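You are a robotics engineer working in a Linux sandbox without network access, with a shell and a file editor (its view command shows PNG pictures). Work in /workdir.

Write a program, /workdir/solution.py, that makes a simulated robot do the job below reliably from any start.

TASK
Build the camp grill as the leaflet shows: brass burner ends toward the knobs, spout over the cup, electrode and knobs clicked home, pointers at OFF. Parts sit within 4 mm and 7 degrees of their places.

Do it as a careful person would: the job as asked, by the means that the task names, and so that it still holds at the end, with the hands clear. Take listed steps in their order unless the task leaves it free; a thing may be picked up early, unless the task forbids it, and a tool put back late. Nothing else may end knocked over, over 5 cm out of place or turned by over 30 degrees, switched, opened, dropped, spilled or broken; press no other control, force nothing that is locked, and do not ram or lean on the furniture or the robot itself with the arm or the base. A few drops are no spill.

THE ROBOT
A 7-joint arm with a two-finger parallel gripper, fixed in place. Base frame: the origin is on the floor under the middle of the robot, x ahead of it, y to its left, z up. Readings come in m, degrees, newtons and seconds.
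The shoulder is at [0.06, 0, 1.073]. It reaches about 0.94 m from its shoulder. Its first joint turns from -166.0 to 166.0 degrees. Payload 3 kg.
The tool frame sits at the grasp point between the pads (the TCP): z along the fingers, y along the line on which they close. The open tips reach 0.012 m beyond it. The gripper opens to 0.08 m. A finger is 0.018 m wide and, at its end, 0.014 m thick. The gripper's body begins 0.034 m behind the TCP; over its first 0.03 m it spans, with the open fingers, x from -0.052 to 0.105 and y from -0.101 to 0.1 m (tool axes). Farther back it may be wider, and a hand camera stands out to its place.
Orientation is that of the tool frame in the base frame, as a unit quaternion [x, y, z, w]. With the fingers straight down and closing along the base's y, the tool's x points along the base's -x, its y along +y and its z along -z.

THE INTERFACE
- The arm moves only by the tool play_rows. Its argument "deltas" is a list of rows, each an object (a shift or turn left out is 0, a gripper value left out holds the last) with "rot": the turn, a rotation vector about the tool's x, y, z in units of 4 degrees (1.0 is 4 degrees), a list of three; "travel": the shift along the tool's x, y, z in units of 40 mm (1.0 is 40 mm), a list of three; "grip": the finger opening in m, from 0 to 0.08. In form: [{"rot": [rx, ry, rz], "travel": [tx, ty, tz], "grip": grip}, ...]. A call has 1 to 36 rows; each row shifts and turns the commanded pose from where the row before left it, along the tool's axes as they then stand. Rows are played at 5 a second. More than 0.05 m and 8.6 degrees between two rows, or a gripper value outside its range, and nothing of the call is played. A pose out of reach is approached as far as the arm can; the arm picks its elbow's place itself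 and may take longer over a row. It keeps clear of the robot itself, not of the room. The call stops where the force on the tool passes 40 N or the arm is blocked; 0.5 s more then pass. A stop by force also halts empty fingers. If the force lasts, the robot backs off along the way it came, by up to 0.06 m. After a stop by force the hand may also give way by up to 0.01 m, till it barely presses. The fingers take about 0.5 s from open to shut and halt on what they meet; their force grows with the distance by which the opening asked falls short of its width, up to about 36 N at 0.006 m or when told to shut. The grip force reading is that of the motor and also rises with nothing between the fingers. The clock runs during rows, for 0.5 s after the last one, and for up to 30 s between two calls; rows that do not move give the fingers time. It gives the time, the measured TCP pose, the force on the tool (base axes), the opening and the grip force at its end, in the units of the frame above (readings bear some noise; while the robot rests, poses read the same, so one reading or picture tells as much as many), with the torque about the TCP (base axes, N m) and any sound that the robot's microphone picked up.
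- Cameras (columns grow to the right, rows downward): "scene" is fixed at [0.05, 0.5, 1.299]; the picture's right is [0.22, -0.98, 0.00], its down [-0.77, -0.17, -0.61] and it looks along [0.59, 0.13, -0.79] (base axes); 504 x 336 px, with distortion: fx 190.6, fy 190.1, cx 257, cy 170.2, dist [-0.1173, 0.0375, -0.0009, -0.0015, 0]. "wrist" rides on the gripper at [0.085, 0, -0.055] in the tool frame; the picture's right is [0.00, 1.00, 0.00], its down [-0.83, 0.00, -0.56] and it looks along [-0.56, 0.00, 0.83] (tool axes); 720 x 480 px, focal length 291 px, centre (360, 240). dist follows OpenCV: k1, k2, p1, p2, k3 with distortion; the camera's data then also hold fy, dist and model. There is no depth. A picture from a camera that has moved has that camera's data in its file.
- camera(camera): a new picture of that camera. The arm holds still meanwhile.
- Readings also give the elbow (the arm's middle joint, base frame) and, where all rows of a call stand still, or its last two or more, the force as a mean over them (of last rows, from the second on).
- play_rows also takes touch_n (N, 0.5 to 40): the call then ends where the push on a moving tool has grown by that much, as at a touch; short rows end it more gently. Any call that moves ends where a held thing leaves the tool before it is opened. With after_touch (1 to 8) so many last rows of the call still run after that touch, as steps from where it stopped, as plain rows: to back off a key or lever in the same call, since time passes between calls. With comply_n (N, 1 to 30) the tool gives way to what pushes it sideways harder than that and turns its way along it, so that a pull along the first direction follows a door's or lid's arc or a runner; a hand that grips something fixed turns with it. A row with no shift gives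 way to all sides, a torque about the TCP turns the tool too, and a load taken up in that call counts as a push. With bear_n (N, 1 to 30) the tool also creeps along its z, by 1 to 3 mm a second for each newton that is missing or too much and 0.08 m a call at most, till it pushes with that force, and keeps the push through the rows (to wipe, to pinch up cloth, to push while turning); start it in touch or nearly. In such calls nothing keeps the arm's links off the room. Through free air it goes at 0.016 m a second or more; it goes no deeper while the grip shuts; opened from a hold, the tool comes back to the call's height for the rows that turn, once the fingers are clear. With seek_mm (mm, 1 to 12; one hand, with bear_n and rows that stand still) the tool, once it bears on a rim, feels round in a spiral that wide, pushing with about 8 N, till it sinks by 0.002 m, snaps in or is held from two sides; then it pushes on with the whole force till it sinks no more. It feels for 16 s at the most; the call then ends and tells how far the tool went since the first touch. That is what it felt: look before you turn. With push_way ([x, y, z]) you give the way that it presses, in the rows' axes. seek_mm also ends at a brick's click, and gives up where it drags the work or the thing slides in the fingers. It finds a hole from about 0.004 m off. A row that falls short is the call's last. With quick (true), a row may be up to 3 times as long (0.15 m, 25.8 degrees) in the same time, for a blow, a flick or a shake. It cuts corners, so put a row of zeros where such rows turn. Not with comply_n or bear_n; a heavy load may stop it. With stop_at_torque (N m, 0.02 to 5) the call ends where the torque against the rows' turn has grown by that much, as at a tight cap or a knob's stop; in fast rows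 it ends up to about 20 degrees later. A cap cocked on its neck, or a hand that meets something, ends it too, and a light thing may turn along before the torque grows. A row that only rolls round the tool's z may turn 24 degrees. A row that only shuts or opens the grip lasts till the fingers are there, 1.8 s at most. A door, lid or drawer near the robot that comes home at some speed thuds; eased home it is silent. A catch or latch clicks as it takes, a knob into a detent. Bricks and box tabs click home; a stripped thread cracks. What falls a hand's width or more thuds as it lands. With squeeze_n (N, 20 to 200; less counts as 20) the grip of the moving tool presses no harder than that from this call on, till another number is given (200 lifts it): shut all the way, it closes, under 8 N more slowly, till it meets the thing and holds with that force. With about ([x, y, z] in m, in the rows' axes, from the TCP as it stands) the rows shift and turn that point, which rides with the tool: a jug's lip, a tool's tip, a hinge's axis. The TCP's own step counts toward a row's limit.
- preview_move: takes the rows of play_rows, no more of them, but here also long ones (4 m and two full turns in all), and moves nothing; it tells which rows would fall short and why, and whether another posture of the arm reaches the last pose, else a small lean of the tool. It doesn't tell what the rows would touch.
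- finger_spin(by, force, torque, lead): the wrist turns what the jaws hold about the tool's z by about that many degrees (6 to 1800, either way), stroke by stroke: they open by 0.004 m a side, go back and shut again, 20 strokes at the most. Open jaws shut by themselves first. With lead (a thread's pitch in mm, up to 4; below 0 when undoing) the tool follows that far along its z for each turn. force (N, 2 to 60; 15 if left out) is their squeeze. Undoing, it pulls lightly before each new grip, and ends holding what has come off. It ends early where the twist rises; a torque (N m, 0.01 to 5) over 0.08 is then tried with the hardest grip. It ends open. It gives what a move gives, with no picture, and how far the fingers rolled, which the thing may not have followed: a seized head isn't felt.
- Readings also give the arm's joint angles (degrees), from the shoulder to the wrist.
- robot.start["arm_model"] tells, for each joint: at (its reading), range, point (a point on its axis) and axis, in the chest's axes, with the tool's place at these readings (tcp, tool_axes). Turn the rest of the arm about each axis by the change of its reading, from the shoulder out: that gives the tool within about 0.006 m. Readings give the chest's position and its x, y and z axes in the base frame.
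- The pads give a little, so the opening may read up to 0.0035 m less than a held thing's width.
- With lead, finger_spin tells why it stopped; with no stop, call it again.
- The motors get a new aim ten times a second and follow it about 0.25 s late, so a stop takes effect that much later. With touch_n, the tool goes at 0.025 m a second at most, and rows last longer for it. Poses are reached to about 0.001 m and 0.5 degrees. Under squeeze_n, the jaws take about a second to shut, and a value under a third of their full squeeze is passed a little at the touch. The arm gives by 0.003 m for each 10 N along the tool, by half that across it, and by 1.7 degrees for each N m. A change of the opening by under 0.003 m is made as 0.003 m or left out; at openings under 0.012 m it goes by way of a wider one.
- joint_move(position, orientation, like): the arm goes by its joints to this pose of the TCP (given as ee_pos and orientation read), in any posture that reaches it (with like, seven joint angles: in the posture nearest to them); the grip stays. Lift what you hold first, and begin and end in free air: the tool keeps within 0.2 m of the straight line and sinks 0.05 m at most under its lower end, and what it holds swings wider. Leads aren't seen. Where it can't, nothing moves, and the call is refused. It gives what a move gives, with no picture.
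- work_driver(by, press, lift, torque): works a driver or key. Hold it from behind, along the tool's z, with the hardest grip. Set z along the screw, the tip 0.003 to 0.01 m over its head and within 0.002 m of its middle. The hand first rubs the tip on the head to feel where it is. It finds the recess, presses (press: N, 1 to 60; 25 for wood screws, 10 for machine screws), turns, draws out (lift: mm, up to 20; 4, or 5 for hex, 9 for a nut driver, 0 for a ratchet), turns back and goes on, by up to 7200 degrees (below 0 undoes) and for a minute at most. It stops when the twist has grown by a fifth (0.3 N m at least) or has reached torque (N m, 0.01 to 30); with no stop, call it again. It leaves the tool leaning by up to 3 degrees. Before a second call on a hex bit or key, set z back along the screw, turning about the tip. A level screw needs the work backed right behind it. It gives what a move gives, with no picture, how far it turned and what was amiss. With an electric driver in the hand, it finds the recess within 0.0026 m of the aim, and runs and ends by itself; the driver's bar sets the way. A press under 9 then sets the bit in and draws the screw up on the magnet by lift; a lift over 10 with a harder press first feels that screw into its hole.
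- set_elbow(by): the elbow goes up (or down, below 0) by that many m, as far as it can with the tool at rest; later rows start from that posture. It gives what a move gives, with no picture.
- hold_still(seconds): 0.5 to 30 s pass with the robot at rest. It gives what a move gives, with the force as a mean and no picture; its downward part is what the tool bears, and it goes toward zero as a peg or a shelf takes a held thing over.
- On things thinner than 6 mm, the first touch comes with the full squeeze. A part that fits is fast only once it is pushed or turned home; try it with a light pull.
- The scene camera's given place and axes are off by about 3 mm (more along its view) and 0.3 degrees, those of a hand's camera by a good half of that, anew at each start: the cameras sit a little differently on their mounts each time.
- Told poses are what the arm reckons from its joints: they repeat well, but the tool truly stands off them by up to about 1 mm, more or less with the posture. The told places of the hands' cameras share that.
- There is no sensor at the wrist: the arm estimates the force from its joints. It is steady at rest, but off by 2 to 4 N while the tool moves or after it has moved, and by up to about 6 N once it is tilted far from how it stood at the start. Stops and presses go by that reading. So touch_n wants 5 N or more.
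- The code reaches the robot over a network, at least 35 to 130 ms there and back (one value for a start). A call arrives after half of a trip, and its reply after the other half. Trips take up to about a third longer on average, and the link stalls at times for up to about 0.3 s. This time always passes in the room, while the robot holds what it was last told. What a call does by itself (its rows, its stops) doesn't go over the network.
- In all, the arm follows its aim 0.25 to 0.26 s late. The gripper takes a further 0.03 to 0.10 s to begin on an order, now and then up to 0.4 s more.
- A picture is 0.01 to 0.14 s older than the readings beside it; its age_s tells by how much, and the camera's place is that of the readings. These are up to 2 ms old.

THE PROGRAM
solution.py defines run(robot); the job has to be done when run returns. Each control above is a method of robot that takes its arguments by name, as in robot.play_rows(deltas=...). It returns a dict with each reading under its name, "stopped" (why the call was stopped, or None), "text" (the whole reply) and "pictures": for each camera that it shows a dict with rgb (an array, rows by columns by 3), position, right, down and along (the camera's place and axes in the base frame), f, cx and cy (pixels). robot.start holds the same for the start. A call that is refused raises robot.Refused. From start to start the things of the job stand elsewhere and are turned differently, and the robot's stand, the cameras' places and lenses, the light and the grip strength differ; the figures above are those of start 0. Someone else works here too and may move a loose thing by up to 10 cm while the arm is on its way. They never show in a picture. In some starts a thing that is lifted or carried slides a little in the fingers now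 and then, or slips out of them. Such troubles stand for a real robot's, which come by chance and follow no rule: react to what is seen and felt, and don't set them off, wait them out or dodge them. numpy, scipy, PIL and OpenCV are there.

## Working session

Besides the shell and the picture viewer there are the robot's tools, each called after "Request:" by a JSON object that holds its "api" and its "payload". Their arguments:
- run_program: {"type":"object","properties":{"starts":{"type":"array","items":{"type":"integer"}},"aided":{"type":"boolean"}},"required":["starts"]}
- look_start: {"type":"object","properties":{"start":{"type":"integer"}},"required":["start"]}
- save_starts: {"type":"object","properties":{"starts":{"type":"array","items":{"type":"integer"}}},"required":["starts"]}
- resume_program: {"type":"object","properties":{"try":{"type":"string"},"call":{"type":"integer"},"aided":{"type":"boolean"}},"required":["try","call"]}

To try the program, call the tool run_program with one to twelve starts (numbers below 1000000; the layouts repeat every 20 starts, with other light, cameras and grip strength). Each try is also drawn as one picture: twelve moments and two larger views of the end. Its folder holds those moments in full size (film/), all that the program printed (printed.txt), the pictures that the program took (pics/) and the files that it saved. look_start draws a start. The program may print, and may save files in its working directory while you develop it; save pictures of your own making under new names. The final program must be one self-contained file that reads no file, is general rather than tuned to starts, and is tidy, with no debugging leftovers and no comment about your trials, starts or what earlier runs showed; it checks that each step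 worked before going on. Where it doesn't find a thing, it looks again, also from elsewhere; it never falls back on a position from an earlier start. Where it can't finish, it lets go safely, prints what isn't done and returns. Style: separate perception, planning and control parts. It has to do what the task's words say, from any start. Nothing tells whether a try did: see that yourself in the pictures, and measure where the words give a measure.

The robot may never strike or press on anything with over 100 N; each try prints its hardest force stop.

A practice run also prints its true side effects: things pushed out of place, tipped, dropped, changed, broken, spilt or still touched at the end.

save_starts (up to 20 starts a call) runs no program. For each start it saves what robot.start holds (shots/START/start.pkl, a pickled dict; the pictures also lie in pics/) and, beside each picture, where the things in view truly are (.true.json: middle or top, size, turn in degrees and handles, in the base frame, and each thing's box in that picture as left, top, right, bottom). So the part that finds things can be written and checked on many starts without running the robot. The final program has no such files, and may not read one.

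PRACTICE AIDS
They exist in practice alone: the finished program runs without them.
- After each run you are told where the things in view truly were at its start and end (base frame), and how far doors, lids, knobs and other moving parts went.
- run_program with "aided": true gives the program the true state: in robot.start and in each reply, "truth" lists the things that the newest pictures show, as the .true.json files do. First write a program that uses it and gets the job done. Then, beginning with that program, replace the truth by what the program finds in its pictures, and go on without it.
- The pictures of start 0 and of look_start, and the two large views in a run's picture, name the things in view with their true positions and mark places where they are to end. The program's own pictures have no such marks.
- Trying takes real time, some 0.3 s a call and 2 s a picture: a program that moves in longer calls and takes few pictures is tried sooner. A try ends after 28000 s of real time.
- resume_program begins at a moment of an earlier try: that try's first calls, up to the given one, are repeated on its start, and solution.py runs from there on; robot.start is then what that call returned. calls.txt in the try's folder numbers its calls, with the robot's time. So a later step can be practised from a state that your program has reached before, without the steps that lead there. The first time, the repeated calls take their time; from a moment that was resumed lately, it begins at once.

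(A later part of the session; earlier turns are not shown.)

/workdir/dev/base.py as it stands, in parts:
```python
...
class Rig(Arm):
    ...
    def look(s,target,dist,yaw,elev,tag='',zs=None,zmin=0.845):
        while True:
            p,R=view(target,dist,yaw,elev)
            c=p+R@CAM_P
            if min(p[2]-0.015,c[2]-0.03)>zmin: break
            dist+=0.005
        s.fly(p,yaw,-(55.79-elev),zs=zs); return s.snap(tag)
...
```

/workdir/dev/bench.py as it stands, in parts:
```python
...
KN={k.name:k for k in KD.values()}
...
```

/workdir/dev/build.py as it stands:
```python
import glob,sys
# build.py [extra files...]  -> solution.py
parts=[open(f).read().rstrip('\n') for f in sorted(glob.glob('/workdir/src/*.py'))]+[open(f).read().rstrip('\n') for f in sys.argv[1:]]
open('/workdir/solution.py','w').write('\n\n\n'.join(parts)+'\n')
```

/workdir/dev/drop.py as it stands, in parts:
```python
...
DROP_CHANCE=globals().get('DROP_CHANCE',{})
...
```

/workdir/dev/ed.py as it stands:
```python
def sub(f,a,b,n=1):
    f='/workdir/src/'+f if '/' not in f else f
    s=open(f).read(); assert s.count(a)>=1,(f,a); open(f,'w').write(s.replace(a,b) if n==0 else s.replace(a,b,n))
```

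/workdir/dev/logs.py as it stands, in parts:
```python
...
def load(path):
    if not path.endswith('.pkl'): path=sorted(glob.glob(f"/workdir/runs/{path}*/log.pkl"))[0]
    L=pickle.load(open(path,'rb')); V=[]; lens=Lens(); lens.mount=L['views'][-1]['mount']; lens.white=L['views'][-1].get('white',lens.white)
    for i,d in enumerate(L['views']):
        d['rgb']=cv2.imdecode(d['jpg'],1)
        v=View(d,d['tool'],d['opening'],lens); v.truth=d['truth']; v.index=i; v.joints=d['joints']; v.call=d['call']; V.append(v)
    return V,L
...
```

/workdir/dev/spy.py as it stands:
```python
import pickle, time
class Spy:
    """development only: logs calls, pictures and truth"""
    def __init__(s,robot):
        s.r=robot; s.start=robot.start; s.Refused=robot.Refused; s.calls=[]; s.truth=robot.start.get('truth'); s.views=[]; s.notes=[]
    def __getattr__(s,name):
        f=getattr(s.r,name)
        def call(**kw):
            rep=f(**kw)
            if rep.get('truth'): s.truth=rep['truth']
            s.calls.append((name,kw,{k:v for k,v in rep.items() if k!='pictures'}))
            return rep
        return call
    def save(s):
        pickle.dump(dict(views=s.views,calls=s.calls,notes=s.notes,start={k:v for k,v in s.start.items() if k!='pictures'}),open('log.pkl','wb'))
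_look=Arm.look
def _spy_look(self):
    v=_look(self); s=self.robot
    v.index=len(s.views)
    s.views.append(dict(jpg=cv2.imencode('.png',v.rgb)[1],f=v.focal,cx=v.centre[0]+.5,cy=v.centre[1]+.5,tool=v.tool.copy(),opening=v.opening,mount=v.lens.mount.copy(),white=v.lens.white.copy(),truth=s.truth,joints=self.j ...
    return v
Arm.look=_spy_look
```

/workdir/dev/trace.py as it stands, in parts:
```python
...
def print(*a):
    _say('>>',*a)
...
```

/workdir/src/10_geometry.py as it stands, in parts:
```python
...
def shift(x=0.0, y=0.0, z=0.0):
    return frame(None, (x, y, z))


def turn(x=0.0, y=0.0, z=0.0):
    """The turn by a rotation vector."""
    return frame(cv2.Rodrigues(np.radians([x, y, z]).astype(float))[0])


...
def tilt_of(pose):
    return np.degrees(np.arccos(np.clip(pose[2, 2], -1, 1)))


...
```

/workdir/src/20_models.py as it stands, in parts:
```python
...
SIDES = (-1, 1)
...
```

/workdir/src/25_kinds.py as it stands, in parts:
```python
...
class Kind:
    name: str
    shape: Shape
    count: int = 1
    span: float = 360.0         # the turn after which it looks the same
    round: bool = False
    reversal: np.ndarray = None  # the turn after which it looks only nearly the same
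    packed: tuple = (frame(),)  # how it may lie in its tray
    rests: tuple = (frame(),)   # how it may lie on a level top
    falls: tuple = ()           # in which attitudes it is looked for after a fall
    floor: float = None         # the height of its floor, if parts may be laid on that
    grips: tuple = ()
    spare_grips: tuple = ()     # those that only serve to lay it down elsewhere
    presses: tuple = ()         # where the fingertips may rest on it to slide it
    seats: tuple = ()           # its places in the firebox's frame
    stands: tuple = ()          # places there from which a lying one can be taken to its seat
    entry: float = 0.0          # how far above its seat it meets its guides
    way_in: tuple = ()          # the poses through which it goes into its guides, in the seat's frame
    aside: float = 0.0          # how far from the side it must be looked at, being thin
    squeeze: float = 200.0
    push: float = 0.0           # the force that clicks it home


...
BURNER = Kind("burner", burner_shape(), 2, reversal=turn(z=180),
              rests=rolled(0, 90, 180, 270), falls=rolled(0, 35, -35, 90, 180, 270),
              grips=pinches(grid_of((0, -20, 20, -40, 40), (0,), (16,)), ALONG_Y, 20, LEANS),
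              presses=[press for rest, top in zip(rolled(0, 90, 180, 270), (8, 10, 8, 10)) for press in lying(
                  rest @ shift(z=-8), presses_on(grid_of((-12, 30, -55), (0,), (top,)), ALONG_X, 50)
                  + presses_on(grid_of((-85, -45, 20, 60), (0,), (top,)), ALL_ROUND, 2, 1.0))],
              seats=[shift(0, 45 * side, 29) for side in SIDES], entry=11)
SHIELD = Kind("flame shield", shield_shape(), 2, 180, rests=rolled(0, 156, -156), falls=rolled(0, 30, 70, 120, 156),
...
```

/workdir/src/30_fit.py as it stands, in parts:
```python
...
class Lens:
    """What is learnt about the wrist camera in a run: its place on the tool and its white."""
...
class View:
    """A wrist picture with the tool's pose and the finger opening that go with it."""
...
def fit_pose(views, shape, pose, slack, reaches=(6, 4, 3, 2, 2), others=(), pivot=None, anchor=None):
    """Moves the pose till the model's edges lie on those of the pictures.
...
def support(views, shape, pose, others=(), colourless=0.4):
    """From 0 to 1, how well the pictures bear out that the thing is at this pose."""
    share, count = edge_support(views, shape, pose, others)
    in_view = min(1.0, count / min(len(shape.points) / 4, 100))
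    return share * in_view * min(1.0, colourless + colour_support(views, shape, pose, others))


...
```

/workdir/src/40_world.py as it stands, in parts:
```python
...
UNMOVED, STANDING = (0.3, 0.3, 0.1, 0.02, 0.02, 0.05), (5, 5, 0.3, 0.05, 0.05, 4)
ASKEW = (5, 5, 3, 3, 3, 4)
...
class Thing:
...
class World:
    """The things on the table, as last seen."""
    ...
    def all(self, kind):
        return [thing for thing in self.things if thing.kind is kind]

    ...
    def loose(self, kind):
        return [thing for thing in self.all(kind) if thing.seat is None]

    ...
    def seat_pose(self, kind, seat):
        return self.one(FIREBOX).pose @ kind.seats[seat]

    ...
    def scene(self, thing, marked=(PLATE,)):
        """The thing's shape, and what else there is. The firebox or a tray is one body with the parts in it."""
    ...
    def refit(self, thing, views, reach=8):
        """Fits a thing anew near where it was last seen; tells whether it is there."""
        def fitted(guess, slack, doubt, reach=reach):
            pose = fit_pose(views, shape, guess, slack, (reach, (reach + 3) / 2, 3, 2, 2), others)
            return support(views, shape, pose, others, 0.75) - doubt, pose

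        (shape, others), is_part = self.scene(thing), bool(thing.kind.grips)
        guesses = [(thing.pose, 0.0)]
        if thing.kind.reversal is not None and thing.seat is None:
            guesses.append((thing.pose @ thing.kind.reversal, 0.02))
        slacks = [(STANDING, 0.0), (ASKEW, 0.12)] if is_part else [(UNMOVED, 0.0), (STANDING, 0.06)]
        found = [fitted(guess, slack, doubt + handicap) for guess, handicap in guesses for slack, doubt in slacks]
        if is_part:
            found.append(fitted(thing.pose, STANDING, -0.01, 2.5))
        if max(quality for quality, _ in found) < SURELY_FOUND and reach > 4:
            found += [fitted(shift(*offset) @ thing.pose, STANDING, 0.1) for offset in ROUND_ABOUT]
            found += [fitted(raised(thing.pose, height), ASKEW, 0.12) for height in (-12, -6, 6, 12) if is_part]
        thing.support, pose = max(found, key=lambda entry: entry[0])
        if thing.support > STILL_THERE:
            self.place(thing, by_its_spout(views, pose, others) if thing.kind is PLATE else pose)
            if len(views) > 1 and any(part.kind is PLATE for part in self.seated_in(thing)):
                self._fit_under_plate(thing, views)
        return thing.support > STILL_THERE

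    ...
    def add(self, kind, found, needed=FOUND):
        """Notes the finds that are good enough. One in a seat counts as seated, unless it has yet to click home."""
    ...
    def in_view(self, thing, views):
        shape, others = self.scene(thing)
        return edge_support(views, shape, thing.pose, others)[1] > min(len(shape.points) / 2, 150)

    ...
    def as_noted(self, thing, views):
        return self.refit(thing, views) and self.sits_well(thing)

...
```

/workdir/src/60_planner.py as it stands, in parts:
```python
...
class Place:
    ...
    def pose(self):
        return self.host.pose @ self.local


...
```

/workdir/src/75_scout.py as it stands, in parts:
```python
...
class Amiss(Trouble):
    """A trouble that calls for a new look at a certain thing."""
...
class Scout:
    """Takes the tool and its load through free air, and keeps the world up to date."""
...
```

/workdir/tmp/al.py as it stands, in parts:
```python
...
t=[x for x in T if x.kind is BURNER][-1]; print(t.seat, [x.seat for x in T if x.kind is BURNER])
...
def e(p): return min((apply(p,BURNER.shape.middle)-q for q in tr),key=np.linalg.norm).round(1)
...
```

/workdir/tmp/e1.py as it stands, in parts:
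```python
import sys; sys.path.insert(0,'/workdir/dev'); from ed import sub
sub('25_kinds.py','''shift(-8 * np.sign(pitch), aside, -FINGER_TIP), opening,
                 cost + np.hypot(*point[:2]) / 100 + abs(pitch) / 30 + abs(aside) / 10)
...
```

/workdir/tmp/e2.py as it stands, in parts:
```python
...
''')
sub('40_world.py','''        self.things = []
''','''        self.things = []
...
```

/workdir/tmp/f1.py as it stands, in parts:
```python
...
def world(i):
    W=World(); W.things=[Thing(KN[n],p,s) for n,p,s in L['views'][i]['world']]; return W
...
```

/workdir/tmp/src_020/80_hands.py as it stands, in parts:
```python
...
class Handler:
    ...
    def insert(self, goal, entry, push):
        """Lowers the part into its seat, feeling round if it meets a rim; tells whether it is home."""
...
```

```bash
cd /workdir/dev && export OMP_NUM_THREADS=1 && cat >> ../tmp/al.py <<'E'
for s in (1,-1):
  for a in (6,10,13):
    g=t.pose@shift(0,10*s)@turn(x=-a*s)@shift(0,-10*s)
    for sl in (STANDING,ASKEW):
      for r in (8,2.5):
        p=fit_pose([v],shape,g,sl,(r,(r+3)/2,3,2,2),others); print(s,a,sl is ASKEW,r,e(p),round(tilt_of(p),1),round(support([v],shape,p,others,.75),3))
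E
python3 ../tmp/al.py | tail -24; cat ../src/75_scout.py
```

```text
1 6 False 8 [-0.1  0.5 -0. ] 6.0 0.464
1 6 False 2.5 [ 0.2 -0.6  0.1] 6.0 0.398
1 6 True 8 [-2.8  3.7  1.7] 8.6 0.449
1 6 True 2.5 [ 0.9 -0.9  1.1] 7.2 0.417
1 10 False 8 [0.9 0.  0.4] 10.0 0.424
1 10 False 2.5 [-0.9 -1.5  0.4] 10.0 0.309
1 10 True 8 [-2.7  2.8 -4.4] 5.6 0.385
1 10 True 2.5 [-0.5 -1.3  0.8] 13.0 0.314
1 13 False 8 [-1.3 -2.4  0.7] 13.0 0.399
1 13 False 2.5 [-1.1 -2.2  0.7] 13.0 0.398
1 13 True 8 [ -9.4   9.8 -10.8] 25.1 0.398
1 13 True 2.5 [-1.4 -2.2  0.4] 11.4 0.404
-1 6 False 8 [0.9 0.1 0.1] 6.0 0.862
-1 6 False 2.5 [0.9 0.1 0.1] 6.0 0.861
-1 6 True 8 [ 3.2 -3.   4.7] 8.4 0.614
-1 6 True 2.5 [ 0.7 -0.1  0.2] 7.8 0.863
-1 10 False 8 [ 0.5 -0.3  0.3] 10.0 0.85
-1 10 False 2.5 [ 0.5 -0.3  0.3] 10.0 0.85
-1 10 True 8 [ 3.7 -3.5  4.5] 8.3 0.524
-1 10 True 2.5 [ 0.7 -0.1  0.2] 8.2 0.864
-1 13 False 8 [ 0.2 -0.6  0.5] 13.0 0.806
-1 13 False 2.5 [1.9 0.3 0.5] 13.0 0.434
-1 13 True 8 [ 3.5 -3.5  5. ] 9.7 0.587
-1 13 True 2.5 [ 1.4  1.  -0.2] 15.3 0.379
# ----------------------------------------------------------------------------
# Control: travelling and looking
# ----------------------------------------------------------------------------

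SHOULDER = np.array([60.0, 0.0, 0.0])
SURVEY_SPOTS = ((12, 400), (12, 570), (45, 570), (78, 570), (78, 400), (45, 400))    # bearing, range
SURVEY_HEIGHT = 1080.0
SURVEY_TURNS = (-50, 0, 50)     # how the camera is turned in one wide search after the other


def camera_at(position, heading, pitch):
    """The tool pose that has the camera at this position."""
    return shift(*position) @ tool_down(heading, pitch) @ shift(*-NOMINAL_MOUNT[:3, 3])


def bearing(angle):
    return turn(z=angle)[:3, 0]


class NoWay(Trouble):
    """The arm can't get to a pose."""


class Amiss(Trouble):
    """A trouble that calls for a new look at a certain thing."""

    def __init__(self, thing, how="is not where it should be"):
        super().__init__(f"the {thing.kind.name} {how}")
        self.thing = thing


class Scout:
    """Takes the tool and its load through free air, and keeps the world up to date."""

    def __init__(self, arm, world, planner):
        self.arm, self.world, self.planner = arm, world, planner
        self.load, self.hold = None, None       # the held thing and its pose in the tool frame
        self.grip = None                        # how it was taken
        self.wide_searches = 0

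    def body(self):
        return self.planner.body(self.arm.opening, self.load and (self.load.kind.shape, self.hold))

    def travel(self, goal):
        """Goes to the goal; an empty arm that has wound itself up is first unwound high over the table."""
        if abs(self.arm.joints[2]) > 75 and not self.load:
            self._go(camera_at(SHOULDER + 500 * bearing(45) + 1220 * UP, 45, 0))
            with suppress(self.arm.robot.Refused):
                self.arm.take_usual_posture()
        self._go(goal)

    def _go(self, goal):
        arm = self.arm
        if max(gap(arm.pose, goal)) < 4:
            return
        for route in self.planner.routes(arm.pose, arm.joints, goal, self.body(), self.planner.relief()):
            if arm.can_follow([*route, goal]):
                if not arm.take_route(route, goal) or gap(arm.pose, goal)[0] > 10:
                    raise Trouble("the arm was stopped on its way")
                if abs(arm.joints[2]) > 20:
                    arm.raise_elbow()
                return
        raise NoWay("the arm found no way")

    def look(self):
        """A picture; it also tells how a load now sits in the fingers, save the plate, which shows too little."""
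        view = self.arm.look()
        if self.load and not self.grip.tilt:
            self.load.support, hold = find_in_hand(view, self.load.kind.shape, self.hold)
            self.hold = hold if self.load.support > 0.3 else self.hold
        if self.load:
            view.riders.append((self.load.kind.shape, self.hold))
        return view

    def survey(self, turned=0):
        """Pictures of the whole table from above."""
        views = []
        for angle, distance in SURVEY_SPOTS:
            pose = camera_at(SHOULDER + distance * bearing(angle) + SURVEY_HEIGHT * UP, angle + turned, -15)
            if self.world.all(FIREBOX):
                self.travel(pose)
            elif not self.arm.move(pose, 35):
                raise Trouble("the arm was stopped on its way")
            views.append(self.look())
        return views

    def get_bearings(self):
        """Finds all things for the first time, and the camera's true place with the firebox's help."""
        arm, world = self.arm, self.world
        arm.set_fingers(80)
        arm.move(raised(arm.pose, max(0, 1050 - arm.pose[2, 3])))
        views = self.survey()
        table = [SHOULDER + distance * bearing(angle) + TABLE_TOP * UP
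                 for angle, distance in grid_of(np.arange(5, 85, 1.5), np.arange(400, 750, 15))]
        arm.lens.white = table_white(views, np.array(table))
        world.find_furnishings(views)
        if not world.all(FIREBOX):
            raise Trouble("the firebox was not found")
        firebox = world.one(FIREBOX)
        close = []
        for heading in (215, 135, 45, -45):
            self.travel(camera_at(firebox.middle - 70 * bearing(heading) + 215 * UP, heading, -12))
            close.append(self.look())
        firebox.pose = calibrate([views[2], views[5], *close], FIREBOX.shape, firebox.pose)
        for thing in world.things:
            if thing is not firebox:
                world.settle(thing, views)
        world.find_parts(views)
        for tray in world.all(PLATE_TRAY) + world.all(BURNER_TRAY):
            if world.missing():
                world.find_parts([*self.look_round(tray.middle, 260, (-50, 50)), *views])

    def look_from(self, point, distance, ways):
        """Pictures of a point; ways are the tool's headings and pitches."""
        views = []
        for heading, pitch in ways:
            pose = self.planner.viewpoint(point, distance, heading, pitch, self.body())
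            if pose is not None:
                with suppress(NoWay):
                    self.travel(pose)
                    views.append(self.look())
        return views or [self.look()]

    def look_round(self, point, distance, turns):
        """Pictures of a point from nearly above, with the camera turned by these angles from facing outward."""
        outward = np.degrees(np.arctan2(point[1], point[0] - SHOULDER[0]))
        return self.look_from(point, distance, [(outward + angle, -12) for angle in turns])

    def look_closely(self, shape, pose):
        """Pictures of a thing from above and slantwise from both its sides."""
        middle = apply(pose, shape.middle)
        sideways = [(yaw_of(pose) + 90 * side, 12) for side in SIDES]
        return self.look_round(middle, 140, (0,)) + self.look_from(middle, 150, sideways)

    def confirm(self, thing, views):
        if not self.world.refit(thing, views) or self.world.is_gone(thing, views[-1]):
            raise Amiss(thing)

    def follow(self, host):
        """Checks that a thing is where it was, and looks for it if it is not; tells whether it was."""
        views = [self.look()]
        if not self.world.in_view(host, views) or self.world.refit(host, views):
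            return True
        self.arm.move(raised(self.arm.pose, 60))
        if host.kind.grips or not self.world.find_moved(host, [*views, self.look()]):
            raise Amiss(host)
        return False

    def take_stock(self, views):
        """Checks all that the views show, and looks closer at what seems amiss; tells which kinds went missing.

        A part that is gone is forgotten, and one that is off its seat is loose again.
        """
        world, gone = self.world, []
        for thing in sorted(world.things, key=lambda thing: bool(thing.kind.grips)):
            if not world.in_view(thing, views) or world.as_noted(thing, views):
                continue
            if not thing.kind.grips:
                world.find_moved(thing, views)
                continue
            close = self.look_round(thing.middle, 150, (-45, 45)) if thing.seat is not None else views
            if thing.seat is not None:
                world.refresh(world.one(FIREBOX), close)
            if not world.refit(thing, close):
                world.things.remove(thing)
                gone.append(thing.kind)
            elif not world.sits_well(thing):
                thing.seat = None
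        return [kind for kind in ORDER if kind in gone]

    def search(self, kinds, views, centre, half_width, needed):
        """Looks for missing parts in the views, and at the likeliest finds from close by."""
        world = self.world
        for kind in kinds:
            finds = []
            for quality, pose in world.strays(kind, views, centre, half_width, 4):
                if kind in world.missing() and quality > WORTH_A_LOOK:
                    close = self.look_closely(kind.shape, pose)
                    finds += world.strays(kind, [*close, *views], apply(pose, kind.shape.middle), 45, 1, [pose])
                    world.add(kind, finds, SURELY_FOUND)
            world.add(kind, sorted(finds, key=merit, reverse=True), needed)

    def track_down(self, point):
        """Brings the world up to date round a point, and over the whole table if a part is still missing.

        What has fallen is looked for first, since it may hide other things.
        """
        world = self.world
        views = self.look_round(point, 220, (0, -75, 75))
        self.search(world.missing(), views, point, 170, FOUND)
        self.search(self.take_stock(views), views, point, 170, FOUND)
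        if world.missing():
            self.wide_searches += 1
            views = self.survey(SURVEY_TURNS[self.wide_searches % len(SURVEY_TURNS)])
            self.take_stock(views)
            world.find_furnishings(views)
            world.find_parts(views, SURELY_FOUND)
            self.search(world.missing(), views, *WORK_AREA, FOUND)
```

```bash
cd /workdir/dev && export OMP_NUM_THREADS=1 && cat > ../tmp/al4.py <<'E'
import sys; sys.path.insert(0,'/workdir/dev')
from bench import *
J=[shift(0,10*s)@turn(x=-9*s)@shift(0,-10*s) for s in SIDES]
def one(f):
    L=pickle.load(open(f,'rb')); V=L['views']; lens=Lens(); lens.mount=V[-1]['mount']; lens.white=V[-1]['white']; out=[]
    for i in range(1,len(V)-1):
        d=V[i]
        if 'load' in d or 'world' not in V[i+1] or 'world' not in d: continue
        W=World(); W.things=[Thing(KN[k],p,s) for k,p,s in V[i+1]['world']]
        S=[t for t in W.all(BURNER) if t.seat is not None]
        if not S: continue
        fresh='load' in V[i-1] and V[i-1]['load'][0]=='burner'
        if not fresh and i%3: continue
        d['rgb']=cv2.imdecode(d['jpg'],1); v=[View(d,d['tool'],d['opening'],lens)]
        for t in (S[-1:] if fresh else S):
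            if not W.in_view(t,v): continue
            shape,O=W.scene(t); seat=W.seat_pose(BURNER,t.seat)
            q=lambda g,r:support(v,shape,fit_pose(v,shape,g,STANDING,(r,(r+3)/2,3,2,2),O),O,.75)
            out.append((f.split('/')[-2],i,fresh,max(q(seat,8),q(seat,2.5)),max(q(seat@j,8) for j in J)))
    return out
cv2.setNumThreads(1)
with mp.Pool(2) as P: R=sum(P.map(one,sorted(glob.glob('/workdir/runs/0[34]*/log.pkl')+glob.glob('/workdir/runs/029*/log.pkl'))),[])
for fr in (True,False):
    a=np.array([(r[3],r[4]-r[3]) for r in R if r[2]==fr]); print(fr,len(a),np.percentile(a[:,0],[0,5,50]).round(2),np.percentile(a[:,1],[50,90,98,100]).round(2))
for r in R:
    if r[4]-r[3]>0.0: print(r[:3],'%.2f %.2f'%r[3:])
E
python3 ../tmp/al4.py | head -40
```

```text
True 67 [0.43 0.78 0.82] [-0.28 -0.13 -0.09  0.43]
False 18 [0.79 0.79 0.82] [-0.19 -0.12 -0.    0.06]
('040_start206', 27, True) 0.43 0.86
('040_start206', 30, False) 0.79 0.85
```

```bash
cd /workdir && python3 - <<'E'
import sys; sys.path.insert(0,'/workdir/dev')
from ed import sub
sub('25_kinds.py','''    stands: tuple = ()          # places there''','''    jams: tuple = ()            # how it may be wedged in a seat, in the seat's frame
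    stands: tuple = ()          # places there''')
sub('25_kinds.py','''              seats=[shift(0, 45 * side, 29) for side in SIDES], entry=11)''','''              seats=[shift(0, 45 * side, 29) for side in SIDES], entry=11,
              jams=[shift(0, 10 * side) @ turn(x=-9 * side) @ shift(0, -10 * side) for side in SIDES])''')
sub('40_world.py','''        if thing.kind.reversal is not None and thing.seat is None:
            guesses.append((thing.pose @ thing.kind.reversal, 0.02))
''','''        if thing.seat is not None:
            guesses += [(self.seat_pose(thing.kind, thing.seat) @ jam, 0.02) for jam in thing.kind.jams]
        elif thing.kind.reversal is not None:
            guesses.append((thing.pose @ thing.kind.reversal, 0.02))
''')
E
grep -n "places there" src/25_kinds.py; cat dev/res.sh; cat src/60_planner.py
```

```text
42:    stands: tuple = ()          # places there from which a lying one can be taken to its seat
#!/bin/bash
# res.sh RUN VIEW KINDS : build for a resume, with only these kinds to do
cd /workdir; python3 dev/mkstate.py $1 $2 | cut -c1-22; echo "KINDS=($3,); DROP_CHANCE={}" > tmp/q_res.py
python3 dev/build.py dev/spy.py dev/trace.py dev/state.py tmp/q_res.py dev/drop.py
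# ----------------------------------------------------------------------------
# Planning: grips, viewpoints and routes
# ----------------------------------------------------------------------------

RELEASE_GAP, MOST_GRIPS = 3.5, 400
FINGER_PLAY = {14: 0.0, 9: 0.2, 5: 0.8, 3: 3.0}     # spare opening before a grip, and its cost


@dataclass(eq=False)
class Place:
    """Where a part may be put: a seat, or a stopover from which it can be gripped better."""
    host: Thing
    local: np.ndarray
    entry: float = 0.0
    seat: int = None
    cost: float = 0.0
    swing: list = ()            # the tool's way down in the part's frame, if the part is laid over from upended

    @property
    def pose(self):
        return self.host.pose @ self.local


@dataclass
class Plan:
    """How to take a part and where to put it, or else the way to slide it free."""
    grip: Grip
    opening: float
    cost: float
    place: Place = None
    way: list = None
    swing: list = ()            # the tool's way up in the part's frame, if the part is upended


def cost_of(plan):
    return plan.cost if plan else np.inf


def is_roomy(plan):
    return plan is not None and plan.opening > plan.grip.width + 4


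def way_out(tool):
    """The steepest direction in which open fingers can leave what lies between them."""
    return unit(UP - tool[2, 1] * tool[:3, 1] - 1e-3 * tool[:3, 2])


def steepness(tools):
    """The cost of tool poses that are not upright; most of it goes to jaws that don't close level."""
    return (1 + tools[..., 2, 2]) + 3 * np.abs(tools[..., 2, 1])


def heading_of(tool):
    return np.degrees(np.arctan2(-tool[0, 1], tool[1, 1]))


def chance_grips(shape, pose):
    """Pinches that would hold a thing however it lies, found by sweeping the pads over it from many sides."""
    def swept(image, cells):
        return cv2.dilate(image, np.ones((cells, cells), np.uint8))

    points, grips = apply(pose, shape.skin(2)), []
    middle, level_axis = points.mean(0), pose[:3, np.abs(pose[2, :3]).argmin()]
    stride = int(np.clip(np.ptp(shape.hull, axis=0).max() / 30, 2, 6))
    headings = np.degrees(np.arctan2(level_axis[1], level_axis[0])) + np.arange(0, 360, 15)
    for heading, roll, pitch in grid_of(headings, (0, -12, 12, -24, 24), range(-60, 61, 15)):
        tool = shift(*middle) @ turn(z=heading) @ turn(x=roll) @ tool_down(0, pitch)
        local = apply(inverse(tool), points)
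        corner = 2 * np.floor(local[:, ::2].min(0) / 2) - 8
        cells = np.round((local[:, ::2] - corner) / 2).astype(int)
        sides = np.full((2, *cells.max(0) + 5), -1e3, np.float32)
        for image, side in zip(sides, SIDES):
            np.maximum.at(image, tuple(cells.T), np.float32(side * local[:, 1]))
        left, right = swept(sides[0], 7), swept(sides[1], 7)
        width, thickness = left + right, swept(sides[0], 2) + swept(sides[1], 2)
        bulge, skew = swept(sides[0], 11) + swept(sides[1], 11) - width, width - swept(thickness, 7)
        x, z = np.meshgrid(*(start + 2 * np.arange(count) for start, count in zip(corner, width.shape)), indexing="ij")
        spots = np.dstack([x, (right - left) / 2, z - 3])
        tips = (tool[2, 3] + (spots + (0, 0, FINGER_TIP)) @ tool[2, :3]
                - 9 * abs(tool[2, 0]) - (width / 2 + 17) * abs(tool[2, 1]))
        costs = 3 + skew / 2 + np.minimum(width - swept(thickness, 3), 2) / 2 + np.hypot(x, z) / 30
        firm = (width > 2.2) & (width < 70) & (bulge < 0.8) & (skew < 4) & (tips > points[:, 2].min() + 0.8)
        for row in np.flatnonzero(firm.any(1) & (x[:, 0] / 2 % stride == 0)):
            depths = np.flatnonzero(firm[row])
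            grips += [Grip(inverse(pose) @ tool @ shift(*spots[row, k]), width[row, k], costs[row, k], doubt=6)
                      for k in {depths[0], depths[costs[row, depths].argmin()]}]
    return grips


def come_to_rest(kind, pose):
    """The thing turned about its middle into the nearest of its rests."""
    top = max((pose[:3, :3] @ rest[2, :3] for rest in kind.rests), key=lambda top: top[2])
    pivot = shift(*apply(pose, kind.shape.middle))
    return pivot @ turn(*righting(top)) @ inverse(pivot) @ pose


def righting(direction):
    """The least turn that makes the direction point up, as a rotation vector."""
    return unit(np.cross(direction, UP)) * np.degrees(np.arccos(np.clip(direction[2], -1, 1)))


def arc(foot, heading, length, angles, pitches):
    """Tool poses on a circle about the foot, which lies that way and at these angles from straight down."""
    return [shift(*foot) @ turn(z=heading) @ turn(y=-angle) @ shift(z=length) @ turn(y=angle) @ tool_down(0, pitch)
            for angle, pitch in zip(angles, pitches)]


def spread(toll, start):
    """The least sum of tolls from the start to each cell of a grid."""
    distance = np.full(toll.shape, np.inf)
    distance[start] = 0
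    for _ in range(max(toll.shape)):
        distance = np.minimum(distance, minimum_filter(distance, 3) + toll)
        for axis in range(toll.ndim):
            distance = np.minimum(distance, minimum_filter1d(distance, 3, axis) + 0.7 * toll)
    return distance


def trace_back(distance, end):
    """The cells from the start to the end."""
    way = [np.array(end)]
    while distance[tuple(way[0])] > 0:
        near = np.clip(way[0] + grid_of(*[(-1, 0, 1)] * distance.ndim).astype(int), 0, np.array(distance.shape) - 1)
        way.insert(0, near[distance[tuple(near.T)].argmin()])
    return way


class Planner:
    """Chooses tool poses that the arm reaches and that keep the hand clear of things."""

    def __init__(self, kinematics, world):
        self.kinematics, self.world = kinematics, world
        self.hand, self.coarse_hand = hand_shape().skin(4), hand_shape().skin(14)
        self.shut_fingers = finger_shape(0.1).skin(2)

    def relief(self, *left_out):
        return Relief(self.world.others(*left_out), yaw_of(self.world.one(FIREBOX).pose))

    def fingers(self, opening):
        return self.shut_fingers + np.sign(self.shut_fingers[:, 1:2]) * (0, opening / 2, 0)

    def body(self, opening, load=None):
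        """Points on all that travels with the tool; load is a shape with its pose in the tool frame."""
        points = [self.coarse_hand, self.fingers(opening)[::12]]
        return np.vstack(points + ([apply(load[1], load[0].skin(12))] if load else []))

    def finger_risk(self, relief, tool, opening):
        """How near the fingers come to things at this pose and on their way out."""
        way = way_out(tool)
        poses = [shift(*step * way) @ tool for step in ((0, 15, 30) if way[2] < 0.99 else (0,))]
        tight = relief.room(poses, self.fingers(opening), 0, 1, 2, 4).min(1) < 0.4
        return np.inf if tight[0] else np.dot((1.0, 0.6, 0.3), tight[1:])

    def hand_risk(self, relief, poses):
        near, far = relief.room(poses, self.hand, 2, 7)
        return np.where(near < 1.5, np.inf, np.clip(1 - far / 8, 0, 1))

    def effort(self, relief, poses):
        """Postures for the poses and their strain, which is endless where the arm can't go."""
        joints, short = self.kinematics.solve(poses)
        _, anchors, _ = self.kinematics.forward(joints)
        blocked = short > 0.5
        for share in (0.0, 0.3, 0.6):
            link = anchors[:, 4] + share * (anchors[:, 3] - anchors[:, 4])
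            blocked |= relief.room([shift(*point) for point in link], [(0, 0, 0)], 70)[0] < 75
        return joints, np.where(blocked, np.inf, self.kinematics.strain(joints))

    def _rate(self, relief, poses, costs):
        """Adds the hand's risk and the arm's strain to the costs; also gives the postures."""
        costs = np.where(poses[:, 2, 2] > 0.1, np.inf, costs)
        joints = np.zeros((len(poses), 7))
        for measure in ("hand", "arm"):
            good = np.isfinite(costs)
            if good.any() and measure == "hand":
                costs[good] += self.hand_risk(relief, poses[good])
            elif good.any():
                joints[good], strain = self.effort(relief, poses[good])
                ways = [shift(*50 * way_out(pose) + 20 * UP) for pose in poses[good]]
                costs[good] += strain + self.effort(relief, ways @ poses[good])[1]
        return costs, joints

    def _rate_grips(self, relief, holds, costs):
        """The same for pairs of a part's pose and a grip, both at rest and tipped up."""
        if any(grip.tilt for _, grip in holds):
            tipped_up = [raised(hanging(pose, grip) @ grip.tool, 30) for pose, grip in holds]
            costs = self._rate(relief, np.array(tipped_up), costs)[0]
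        return self._rate(relief, np.array([pose @ grip.tool for pose, grip in holds]), costs)

    def usable(self, thing, grips, relief=None):
        """The likeliest grips that come from above as the thing now lies, and plainly run into nothing."""
        def clear(grip):
            shape, way = thing.kind.shape, way_out(thing.pose @ grip.tool) @ thing.pose[:3, :3]
            fingers = apply(grip.tool, self.fingers(grip.width + 3)[::5])
            return not shape.holds(apply(grip.tool, self.hand), 3) and (
                shape.holds(fingers, 0) or not any(shape.holds(fingers + back * way, 0) for back in (8, 16, 30)))

        tools = thing.pose @ np.reshape([grip.tool for grip in grips], (-1, 4, 4))
        order = np.argsort(steepness(tools) + [grip.cost for grip in grips], kind="stable")
        order = order[tools[order, 2, 2] < -0.25]
        if relief and len(order) > MOST_GRIPS:
            order = order[relief.room(tools[order], self.coarse_hand, 2)[0] > 1.5]
            order = [k for k in order if relief.room(tools[k], self.fingers(grips[k].width + 3)[::12], 0)[0] > 0.4]
        return [grips[k] for k in order[:MOST_GRIPS] if clear(grips[k])]

    def picks(self, relief, thing, grips):
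        """The grips that can be had where the thing lies: (grip, opening, cost, posture)."""
        grips = self.usable(thing, grips, relief)
        if not grips:
            return []
        tools = np.array([thing.pose @ grip.tool for grip in grips])
        options = np.array([[self.finger_risk(relief, tool, min(grip.width + play, 80)) + cost
                             for play, cost in FINGER_PLAY.items()] for grip, tool in zip(grips, tools)])
        options[np.isinf(options[:, -1])] = np.inf
        openings = np.array(list(FINGER_PLAY))[options.argmin(1)] + [grip.width for grip in grips]
        costs = options.min(1) + steepness(tools) + [grip.cost for grip in grips]
        costs, joints = self._rate_grips(relief, [(thing.pose, grip) for grip in grips], costs)
        return [pick for pick in zip(grips, openings, costs, joints) if np.isfinite(pick[2])]

    def plans(self, relief, picks, places):
        """Yields the ways to put a part at one of the places after one of the picks, about best first."""
        pairs = [(pick, place, place.pose @ pick[0].result.tool) for pick, place in product(picks, places)]
        pairs = sorted(((pick[2] + place.cost + steepness(tool), pick, place, tool) for pick, place, tool in pairs
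                        if tool[2, 2] < 0.1), key=lambda pair: pair[0])
        for first in range(0, len(pairs), 500):
            costs, picks, places, tools = zip(*pairs[first:first + 500])
            costs = [cost + self.finger_risk(relief, tool, pick[0].result.width + RELEASE_GAP)
                     for cost, pick, tool in zip(costs, picks, tools)]
            holds = [(place.pose, pick[0].result) for pick, place in zip(picks, places)]
            costs, joints = self._rate_grips(relief, holds, costs)
            costs += np.abs(joints - [pick[3] for pick in picks])[:, 4:].sum(1) / 300
            for k in np.argsort(costs)[:np.isfinite(costs).sum()]:
                yield Plan(*picks[k][:2], costs[k], places[k])

    def seating(self, thing, relief=None):
        """The best plan that takes the thing straight to a free seat, if there is one."""
        kind, relief = thing.kind, relief or self.relief(thing)
        seats = [Place(self.world.one(FIREBOX), pose, kind.entry, seat) for seat in self.world.free_seats(kind)
                 for pose in turned_alike(kind, kind.seats[seat])]
        return next(self.plans(relief, self.picks(relief, thing, kind.grips), seats), None)

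    def stands(self, relief, thing):
        """The stands on the grill from which the thing could go on to a seat."""
        kind, firebox = thing.kind, self.world.one(FIREBOX)
        rooms = relief.room([firebox.pose @ stand for stand in kind.stands], kind.shape.skin(6), 3)[0]
        onward = [(stand, self.seating(Thing(kind, firebox.pose @ stand), relief))
                  for stand, room in zip(kind.stands, rooms) if room > -2 - kind.entry * kind.round]
        return [Place(firebox, pose, kind.entry * kind.round, cost=plan.cost) for stand, plan in onward if plan
                for pose in turned_alike(kind, stand)]

    def open_spots(self, relief, thing):
        """For each tray and the plate, the point of its floor with the most room round it."""
        for host in self.world.things:
            if host.kind.floor and host is not thing and tilt_of(host.pose) < 3:
                xs, ys = np.outer(host.kind.shape.hull.max(0)[:2], np.linspace(-0.7, 0.7, 9))
                points = grid_of(xs, ys, (host.kind.floor,))
                rooms = relief.room([host.pose @ shift(*point) for point in points], [(0, 0, 2)], 20, 30, 40, 55, 70)
                yield host, points[((rooms > 0).sum(0) - np.hypot(*points.T[:2]) / 200).argmax()]

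    def lay_downs(self, relief, thing):
        """Open places where the thing can be let go so that it comes to rest as near upright as may be."""
        shape, turns = thing.kind.shape, []
        rests = [(thing.pose[:3, :3] @ rest[2, :3], round(tilt_of(rest))) for rest in thing.kind.rests]
        for tilt in {tilt for _, tilt in rests if tilt < tilt_of(come_to_rest(thing.kind, thing.pose)) + 10}:
            way = righting(max((top for top, its_tilt in rests if its_tilt == tilt), key=lambda top: top[2]))
            for short in (0, 14, 28, 42)[:2 if tilt and len(rests) > 2 else 4]:
                pose = turn(*way - short * unit(way)) @ thing.pose
                at_rest = come_to_rest(thing.kind, pose)
                fall = apply(resting_on(0, shape, pose) - resting_on(0, shape, at_rest), shape.middle)[2]
                if not short or (np.linalg.norm(way) > short + 10 and fall < 25):
                    turns.append((turn(z=-yaw_of(pose)) @ pose, tilt / 12 + short / 14))
        return [replace(place, local=raised(place.local, fall), cost=place.cost + fall / 2)
                for place in self._open_places(relief, thing, turns) for fall in (0, 6, 14)]

    def _open_places(self, relief, thing, turns):
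        """The places at the open spots where the thing has room; turns are its attitudes with their costs."""
        shape = thing.kind.shape
        places = [Place(host, shift(*spot[:2]) @ resting_on(spot[2], shape, turn(z=yaw) @ pose), cost=cost)
                  for host, spot in self.open_spots(relief, thing) for pose, cost in turns for yaw in ALL_ROUND]
        rooms = relief.room([place.pose for place in places], shape.skin(10), 6)[0] if places else []
        return [place for place, room in zip(places, rooms) if room > -2]

    def turning_over(self, relief, thing, grips):
        """For a long part on its back: upend it by one end, and lay it over while it pivots in the fingers."""
        def far_end(grip):
            return apply(inverse(grip.tool), shape.middle - (np.sign(grip.tool[0, 3]) * half, 0, 0))

        def cost_of_way(poses):
            return self._rate(relief, np.array(poses), np.zeros(len(poses)))[0].max()

        shape, half = thing.kind.shape, np.ptp(thing.kind.shape.hull[:, 0]) / 2
        grips = [grip for grip in grips if 8 < half - abs(grip.tool[0, 3]) < 26
                 and abs((thing.pose @ grip.tool)[2, 1]) < 0.1 and 0.4 < unit(far_end(grip))[0] < 0.9]
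        for grip, opening, cost, _ in sorted(self.picks(relief, thing, grips), key=lambda pick: pick[2])[:6]:
            tool, (across, _, along) = thing.pose @ grip.tool, far_end(grip)
            length, hang = np.hypot(across, along), np.degrees(np.arctan2(across, along))
            angles = np.linspace(np.degrees(np.arctan2(tool[2, 0], -tool[2, 2])) - hang, 0, 10)
            up = arc(apply(tool, (across, 0, along)) + 6 * UP, heading_of(tool), length, angles, angles + hang)
            plans = []
            for place in self._open_places(relief, thing, [(frame(), 0)]) if np.isfinite(cost_of_way(up)) else ():
                down = arc((half + 3, 0, 8), 0, length, np.linspace(20, 88, 10), np.linspace(hang + 20, 0, 10))
                down = [shift(-k) @ pose for k, pose in enumerate(down)]
                plans.append(Plan(grip, opening, cost + cost_of_way(place.pose @ down), replace(place, swing=down),
                                  swing=list(inverse(thing.pose) @ up)))
            if np.isfinite(min(map(cost_of, plans), default=np.inf)):
                return min(plans, key=cost_of)
        return None

    def setting_down(self, thing, relief=None, look_ahead=True):
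        """The best plan that lays the thing down in an open place from which it can go on, if there is one."""
        kind, relief = thing.kind, relief or self.relief(thing)
        grips = [*kind.grips, *kind.spare_grips, *(chance_grips(kind.shape, thing.pose) if kind is not PLATE else ())]
        if kind in (BURNER, SHIELD) and tilt_of(thing.pose) > 135 and (plan := self.turning_over(relief, thing, grips)):
            return plan
        tried = []
        for plan in self.plans(relief, self.picks(relief, thing, grips), self.lay_downs(relief, thing)):
            floor = apply(plan.place.host.pose, (0, 0, plan.place.host.kind.floor))[2]
            pose = shift(*apply(plan.place.pose, kind.shape.middle)[:2]) @ resting_on(
                floor, kind.shape, come_to_rest(kind, plan.place.pose))
            if all(max(gap(pose, other)) > 40 for _, other in tried):
                if not look_ahead or self._goes_on(Thing(kind, pose), relief):
                    return plan
                tried.append((plan, pose))
            if len(tried) == 8:
                break
        return tried[0][0] if tried else None

    def _goes_on(self, thing, relief):
        plan = self.best_plan(thing, relief, False)
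        if not (plan and plan.place):
            return False
        return plan.place.host.kind is FIREBOX or tilt_of(plan.place.pose) < tilt_of(thing.pose) - 25

    def best_plan(self, thing, relief=None, look_ahead=True):
        """Straight to a seat with a roomy grip if that can be; else a slide, a tight grip or a stopover."""
        kind, relief = thing.kind, relief or self.relief(thing)
        plan = self.seating(thing, relief)
        if plan and not is_roomy(plan) and kind is SHIELD:
            plan = self.slide(relief, thing) or plan
        if plan is None and kind.stands:
            grips = kind.grips if kind.round else [*kind.grips, *kind.spare_grips]
            plan = next(self.plans(relief, self.picks(relief, thing, grips), self.stands(relief, thing)), None)
        if plan is None and kind is SHIELD and tilt_of(thing.pose) < 3:
            plan = self.slide(relief, thing)
        return plan or self.setting_down(thing, relief, look_ahead) or self.slide(relief, thing)

    def hindrance(self, thing):
        """The small loose part without which the thing could be gripped much better, if there is one."""
        def distance(part):
            return np.linalg.norm(apply(thing.pose, thing.kind.shape.points) - part.middle, axis=1).min()

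        cost = cost_of(self.best_plan(thing))
        for part in sorted(self.world.loose(KNOB) + self.world.loose(CUP), key=distance):
            if part is not thing and distance(part) < 65:
                if cost_of(self.best_plan(thing, self.relief(thing, part))) < cost - 2 and self.setting_down(part):
                    return part
        return None

    def presses(self, relief, thing):
        """A few unlike ways to rest the fingertips on the thing, best first."""
        skin, chosen = apply(thing.pose, thing.kind.shape.skin(3)), []
        top = skin[(skin[:, 2] - 0.3 * np.hypot(*(skin - thing.middle).T[:2])).argmax()]
        on_top = lying(thing.pose, presses_on([top], ALL_ROUND, 2))
        for press in self.usable(thing, [*thing.kind.presses, *on_top]):
            tool = thing.pose @ press.tool
            if (len(chosen) < 10 and all(np.hypot(*gap(press.tool, other.tool)) > 25 for other in chosen)
                    and relief.room(tool, self.body(press.width), 2)[0, 0] > 0
                    and np.isfinite(self._rate(relief, tool[None], [0.0])[0][0])):
                chosen.append(press)
        return chosen

    def slide(self, relief, thing):
        """For a hemmed-in thing: where to press on it, and its way to a place where it can be gripped."""
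        kind, presses = thing.kind, self.presses(relief, thing)
        if not presses:
            return None
        steps = np.arange(-45, 46) * 3.5
        moves, size, start = grid_of(steps, steps, (0,)), (len(steps),) * 2, (len(steps) // 2,) * 2
        rest = Thing(kind, come_to_rest(kind, thing.pose))
        top = thing.pose[:3, :3] @ rest.pose[2, :3]
        if 0.9 < top[2] < 0.998:        # a ramp rides up what it lies on
            moves[:, 2] = np.maximum(0, -moves @ top / top[2])
        poses, skin = np.array([shift(*move) @ thing.pose for move in moves]), kind.shape.skin(14)
        rubbing = np.dot((60, 6, 1), np.array(relief.room(poses, skin, 0, 1, 4)) < -2)
        near = (rubbing < 60) | (np.linalg.norm(moves, axis=1) < 6)
        ends = poses @ inverse(thing.pose) @ rest.pose
        ends[:, 2, 3] -= relief.room(ends, skin, 0)[0]
        level = (apply(inverse(thing.pose), thing.middle) @ (ends - poses)[:, 2, :3].T + (ends - poses)[:, 2, 3]) > -30
        grips = (self.usable(rest, [*kind.grips, *kind.spare_grips])
                 or self.usable(rest, chance_grips(kind.shape, rest.pose)))
        ways = []
        for press in presses:
            toll = np.full(len(poses), np.inf)
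            clear = relief.room(poses[near] @ press.tool, self.body(press.width), 2)[0] > 0
            toll[near] = np.where(clear & level[near], 1 + rubbing[near], np.inf)
            distance = spread(toll.reshape(size), start)
            behind = (moves @ thing.pose[:3, 1] * press.tool[1, 3] < 1) | (kind is not SHIELD)
            reached = np.flatnonzero(np.isfinite(distance.ravel()) & (rubbing < 6) & behind & moves.any(1))
            total = distance.ravel()[reached] + self._cramp(relief, ends[reached], skin, grips[:3])
            for end in reached[np.argsort(total)[:40:8]]:
                if self.picks(relief, Thing(kind, ends[end]), grips):
                    way = trace_back(distance, np.unravel_index(end, size))
                    way = [inverse(thing.pose) @ poses[np.ravel_multi_index(cell, size)] for cell in way]
                    ways.append(Plan(press, press.width, total[reached == end][0], way=way))
                    break
            if len(ways) > 1:
                break
        return min(ways, key=cost_of, default=None)

    def _cramp(self, relief, poses, skin, grips):
        """For each pose of a thing, how tight the easiest of these grips would be, and how uneven the ground is."""
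        best = np.full(len(poses), np.inf)
        for grip in grips:
            rooms = relief.room(poses @ grip.tool, self.body(grip.width + 5), 1, 3, 6, 10)
            best = np.minimum(best, np.dot((1000, 40, 15, 5), np.array(rooms) < 0.3))
        return best + 200 * (relief.room(poses, skin[np.abs(skin[:, 0]) < 8], 0)[0] > 1.5)

    def standoff(self, tool, distance, aside=0):
        """The tool drawn back and to its upper or nearer side, as far as it reaches, with the open hand clear."""
        relief, way = self.relief(), way_out(tool)
        side = tool[:3, 1] * np.sign(tool[:3, 1] @ (5 * UP - unit(tool[:3, 3] * (1, 1, 0))))
        poses = np.array([shift(*share * (distance * way + aside * side)) @ tool for share in (1, 0.8, 0.6, 0.4)])
        poses[:, 2, 3] += np.maximum(0, 4 - relief.room(poses, self.body(80), 3)[0])
        return poses[np.argmax(self.effort(relief, poses)[1] < 1.5)]

    def viewpoint(self, point, distance, heading, pitch, body):
        """A free tool pose with the point in clear view, as near as may be to the wishes."""
        relief = self.relief()
        ray = NOMINAL_MOUNT[:3, :3] @ unit((0, -0.15, 1))
        wishes = grid_of(np.arange(-180, 180, 15), (0, -15, 15, -30 * np.sign(pitch)), (0, 30, 70, 120))
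        poses = np.array([shift(*point) @ tool_down(heading + turned, pitch + leaned)
                          @ shift(*(-NOMINAL_MOUNT[:3, 3] - (distance + back) * ray))
                          for turned, leaned, back in wishes])
        costs = np.abs(wishes) @ (1 / 45, 1 / 25, 1 / 40) + self.effort(relief, poses)[1]
        costs[relief.room(poses, body, 15)[0] < 15] = np.inf
        return poses[costs.argmin()] if np.isfinite(costs.min()) else None

    def routes(self, start, joints, goal, body, relief):
        """Ways from start to goal, lowest first: straight up, across above all things, straight down."""
        goal_joints = self.kinematics.solve([goal])[0][0]
        expected = (goal_joints - joints) @ (1, 0, 1, 0, 0, 0, -1)
        swing = expected + wrap(heading_of(goal) - heading_of(start) - expected)
        unswung = frame(turn(z=-swing)[:3, :3] @ goal[:3, :3], goal[:3, 3])
        distance, angle = gap(start, unswung)
        shares = np.linspace(0, 1, int(np.clip(max(distance / 20, (angle + abs(swing)) / 8), 2, 30)) + 1)
        inward = unit((self.kinematics.anchors[0] - (start + goal)[:3, 3] / 2) * (1, 1, 0))
        routes = []
        for bow in (0, 80, -80, 160):
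            poses = np.array([blend(start, unswung, share) for share in shares])
            poses[:, :3, :3] = [turn(z=share * swing)[:3, :3] for share in shares] @ poses[:, :3, :3]
            poses[:, :3, 3] += np.outer(bow * np.sin(np.pi * shares), inward)
            lack = 12 - relief.room(poses, body, 15)[0]
            level = np.where(lack > 0, poses[:, 2, 3] + lack, 0).max()
            poses[:, 2, 3] = np.maximum(poses[:, 2, 3], level)
            routes.append((poses[:, 2, 3].mean() + abs(bow) / 3, list(poses)))
        return [poses for _, poses in sorted(routes, key=lambda route: route[0])]
```

```bash
cd /workdir && cat dev/mkstate.py dev/drop.py; cut -c1-200 dev/state.py | head -20
```

```text
# mkstate.py RUN VIEW -> dev/state.py (restores the world as it was after that view; resume at the printed call)
import pickle,sys,glob,base64
L=pickle.load(open(sorted(glob.glob(f'/workdir/runs/{sys.argv[1]}*/log.pkl'))[0],'rb')); i=int(sys.argv[2])
d=L['views'][i]; w=L['views'][min(i+1,len(L['views'])-1)]
S=dict(world=w['world'],mount=w['mount'],white=w['white'],start={k:L['start'][k] for k in('arm_model','chest position')})
open('/workdir/dev/state.py','w').write(f'''import base64
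_ST=pickle.loads(base64.b64decode({base64.b64encode(pickle.dumps(S))!r}))
def _restore(self):
    KN={{k.name:k for k in (FIREBOX,LEAFLET,PLATE_TRAY,BURNER_TRAY,*ORDER)}}
    self.arm.lens.mount,self.arm.lens.white=_ST['mount'],_ST['white']
    self.world.things=[Thing(KN[n],p,s) for n,p,s in _ST['world']]
    self.look()
Scout.get_bearings=_restore
_ai=Arm.__init__
def _arm_init(self,robot):
    robot.start=dict(robot.start,**_ST['start']); _ai(self,robot)
Arm.__init__=_arm_init
''')
print('resume at call',d['call']-1,[(n[:9],s) for n,p,s in w['world']])
# practice only: lets go of a part on purpose, to exercise the recovery
import random, zlib
DROP_CHANCE=globals().get('DROP_CHANCE',{})
MOST_TROUBLES=16
_dropped=set()
_put=Handler.put
def _drop_put(self,place):
    s=self.scout; kind=s.load.kind; key=(kind.name,len(self.world.free_seats(kind)))
    rng=random.Random(zlib.crc32(repr((key,np.round(self.world.one(FIREBOX).pose[:2,3],2).tolist(),globals().get('DROP_SEED',0))).encode()))
    if key not in _dropped and rng.random()<DROP_CHANCE.get(kind.name,0):
        _dropped.add(key); arm=self.arm; goal=self.hover(place); share=rng.choice([0,rng.random(),rng.random(),rng.random(),1.0])
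        route=next(r for r in self.planner.routes(arm.pose,arm.joints,goal,s.body(),self.planner.relief()) if arm.can_follow([*r,goal]))
        part=route[:max(1,round(share*len(route)))]
        if share>0: arm.take_route(part,part[-1])
        _say('DROP',kind.name,'%.2f'%share,(arm.pose@s.hold)[:3,3])
        arm._note(arm.robot.play_rows(deltas=[{'grip':min(arm.opening+8,80)/1000}])); arm.rest(1)
        raise Dropped('let go on purpose: '+kind.name)
    return _put(self,place)
Handler.put=_drop_put
# a part that fails again and again is written off, so that the try goes on with the others
MOST_TROUBLES,MOST_MOVES,MOST_WIDE_SEARCHES=24,50,99
_KINDS=globals().get('KINDS',ORDER); _skip={}; _tries={}
_free=World.free_seats
Job.undone=lambda s:[k for k in _KINDS if len(s.world.free_seats(k))>_skip.get(k.name,0)]
_next=Job.next_part
def _next_part(s,kind):
    key=(kind.name,len(s.world.free_seats(kind)),_skip.get(kind.name,0)); _tries[key]=_tries.get(key,0)+1
    if _tries[key]>6 or (_tries[key]>2 and sum("can't be gripped" in l or 'was found' in l for l in _LOG[-40:] if '>> ' in l and kind.name in l)>0):
        _skip[kind.name]=len(s.world.free_seats(kind)); raise Trouble('WRITTEN OFF '+kind.name)
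    return _next(s,kind)
Job.next_part=_next_part
import base64
_ST=pickle.loads(base64.b64decode(b'gASVKw8AAAAAAAB9lCiMBXdvcmxklF2UKIwHZmlyZWJveJSMFm51bXB5Ll9jb3JlLm11bHRpYXJyYXmUjAxfcmVjb25zdHJ1Y3SUk5SMBW51bXB5lIwHbmRhcnJheZSTlEsAhZRDAWKUh5RSlChLAUsESwSGlGgHjAVk
def _restore(self):
    KN={k.name:k for k in (FIREBOX,LEAFLET,PLATE_TRAY,BURNER_TRAY,*ORDER)}
    self.arm.lens.mount,self.arm.lens.white=_ST['mount'],_ST['white']
    self.world.things=[Thing(KN[n],p,s) for n,p,s in _ST['world']]
    self.look()
Scout.get_bearings=_restore
_ai=Arm.__init__
def _arm_init(self,robot):
    robot.start=dict(robot.start,**_ST['start']); _ai(self,robot)
Arm.__init__=_arm_init
```

```bash
cd /workdir && python3 dev/mkstate.py 040_start206 26 | cut -c1-30 && cat > tmp/q_res.py <<'E'
KINDS=(BURNER,); DROP_CHANCE={}
_r0=Scout.get_bearings
def _r1(self):
    _r0(self); t=self.world.loose(BURNER)[-1]; t.seat=1; self.world.filled.add((BURNER,1))
    if not self.world.as_noted(t,[self.look()]): raise Amiss(t)
Scout.get_bearings=_r1
E
python3 dev/build.py dev/spy.py dev/trace.py dev/state.py tmp/q_res.py dev/drop.py
```

```text
resume at call 138 [('firebox'
```

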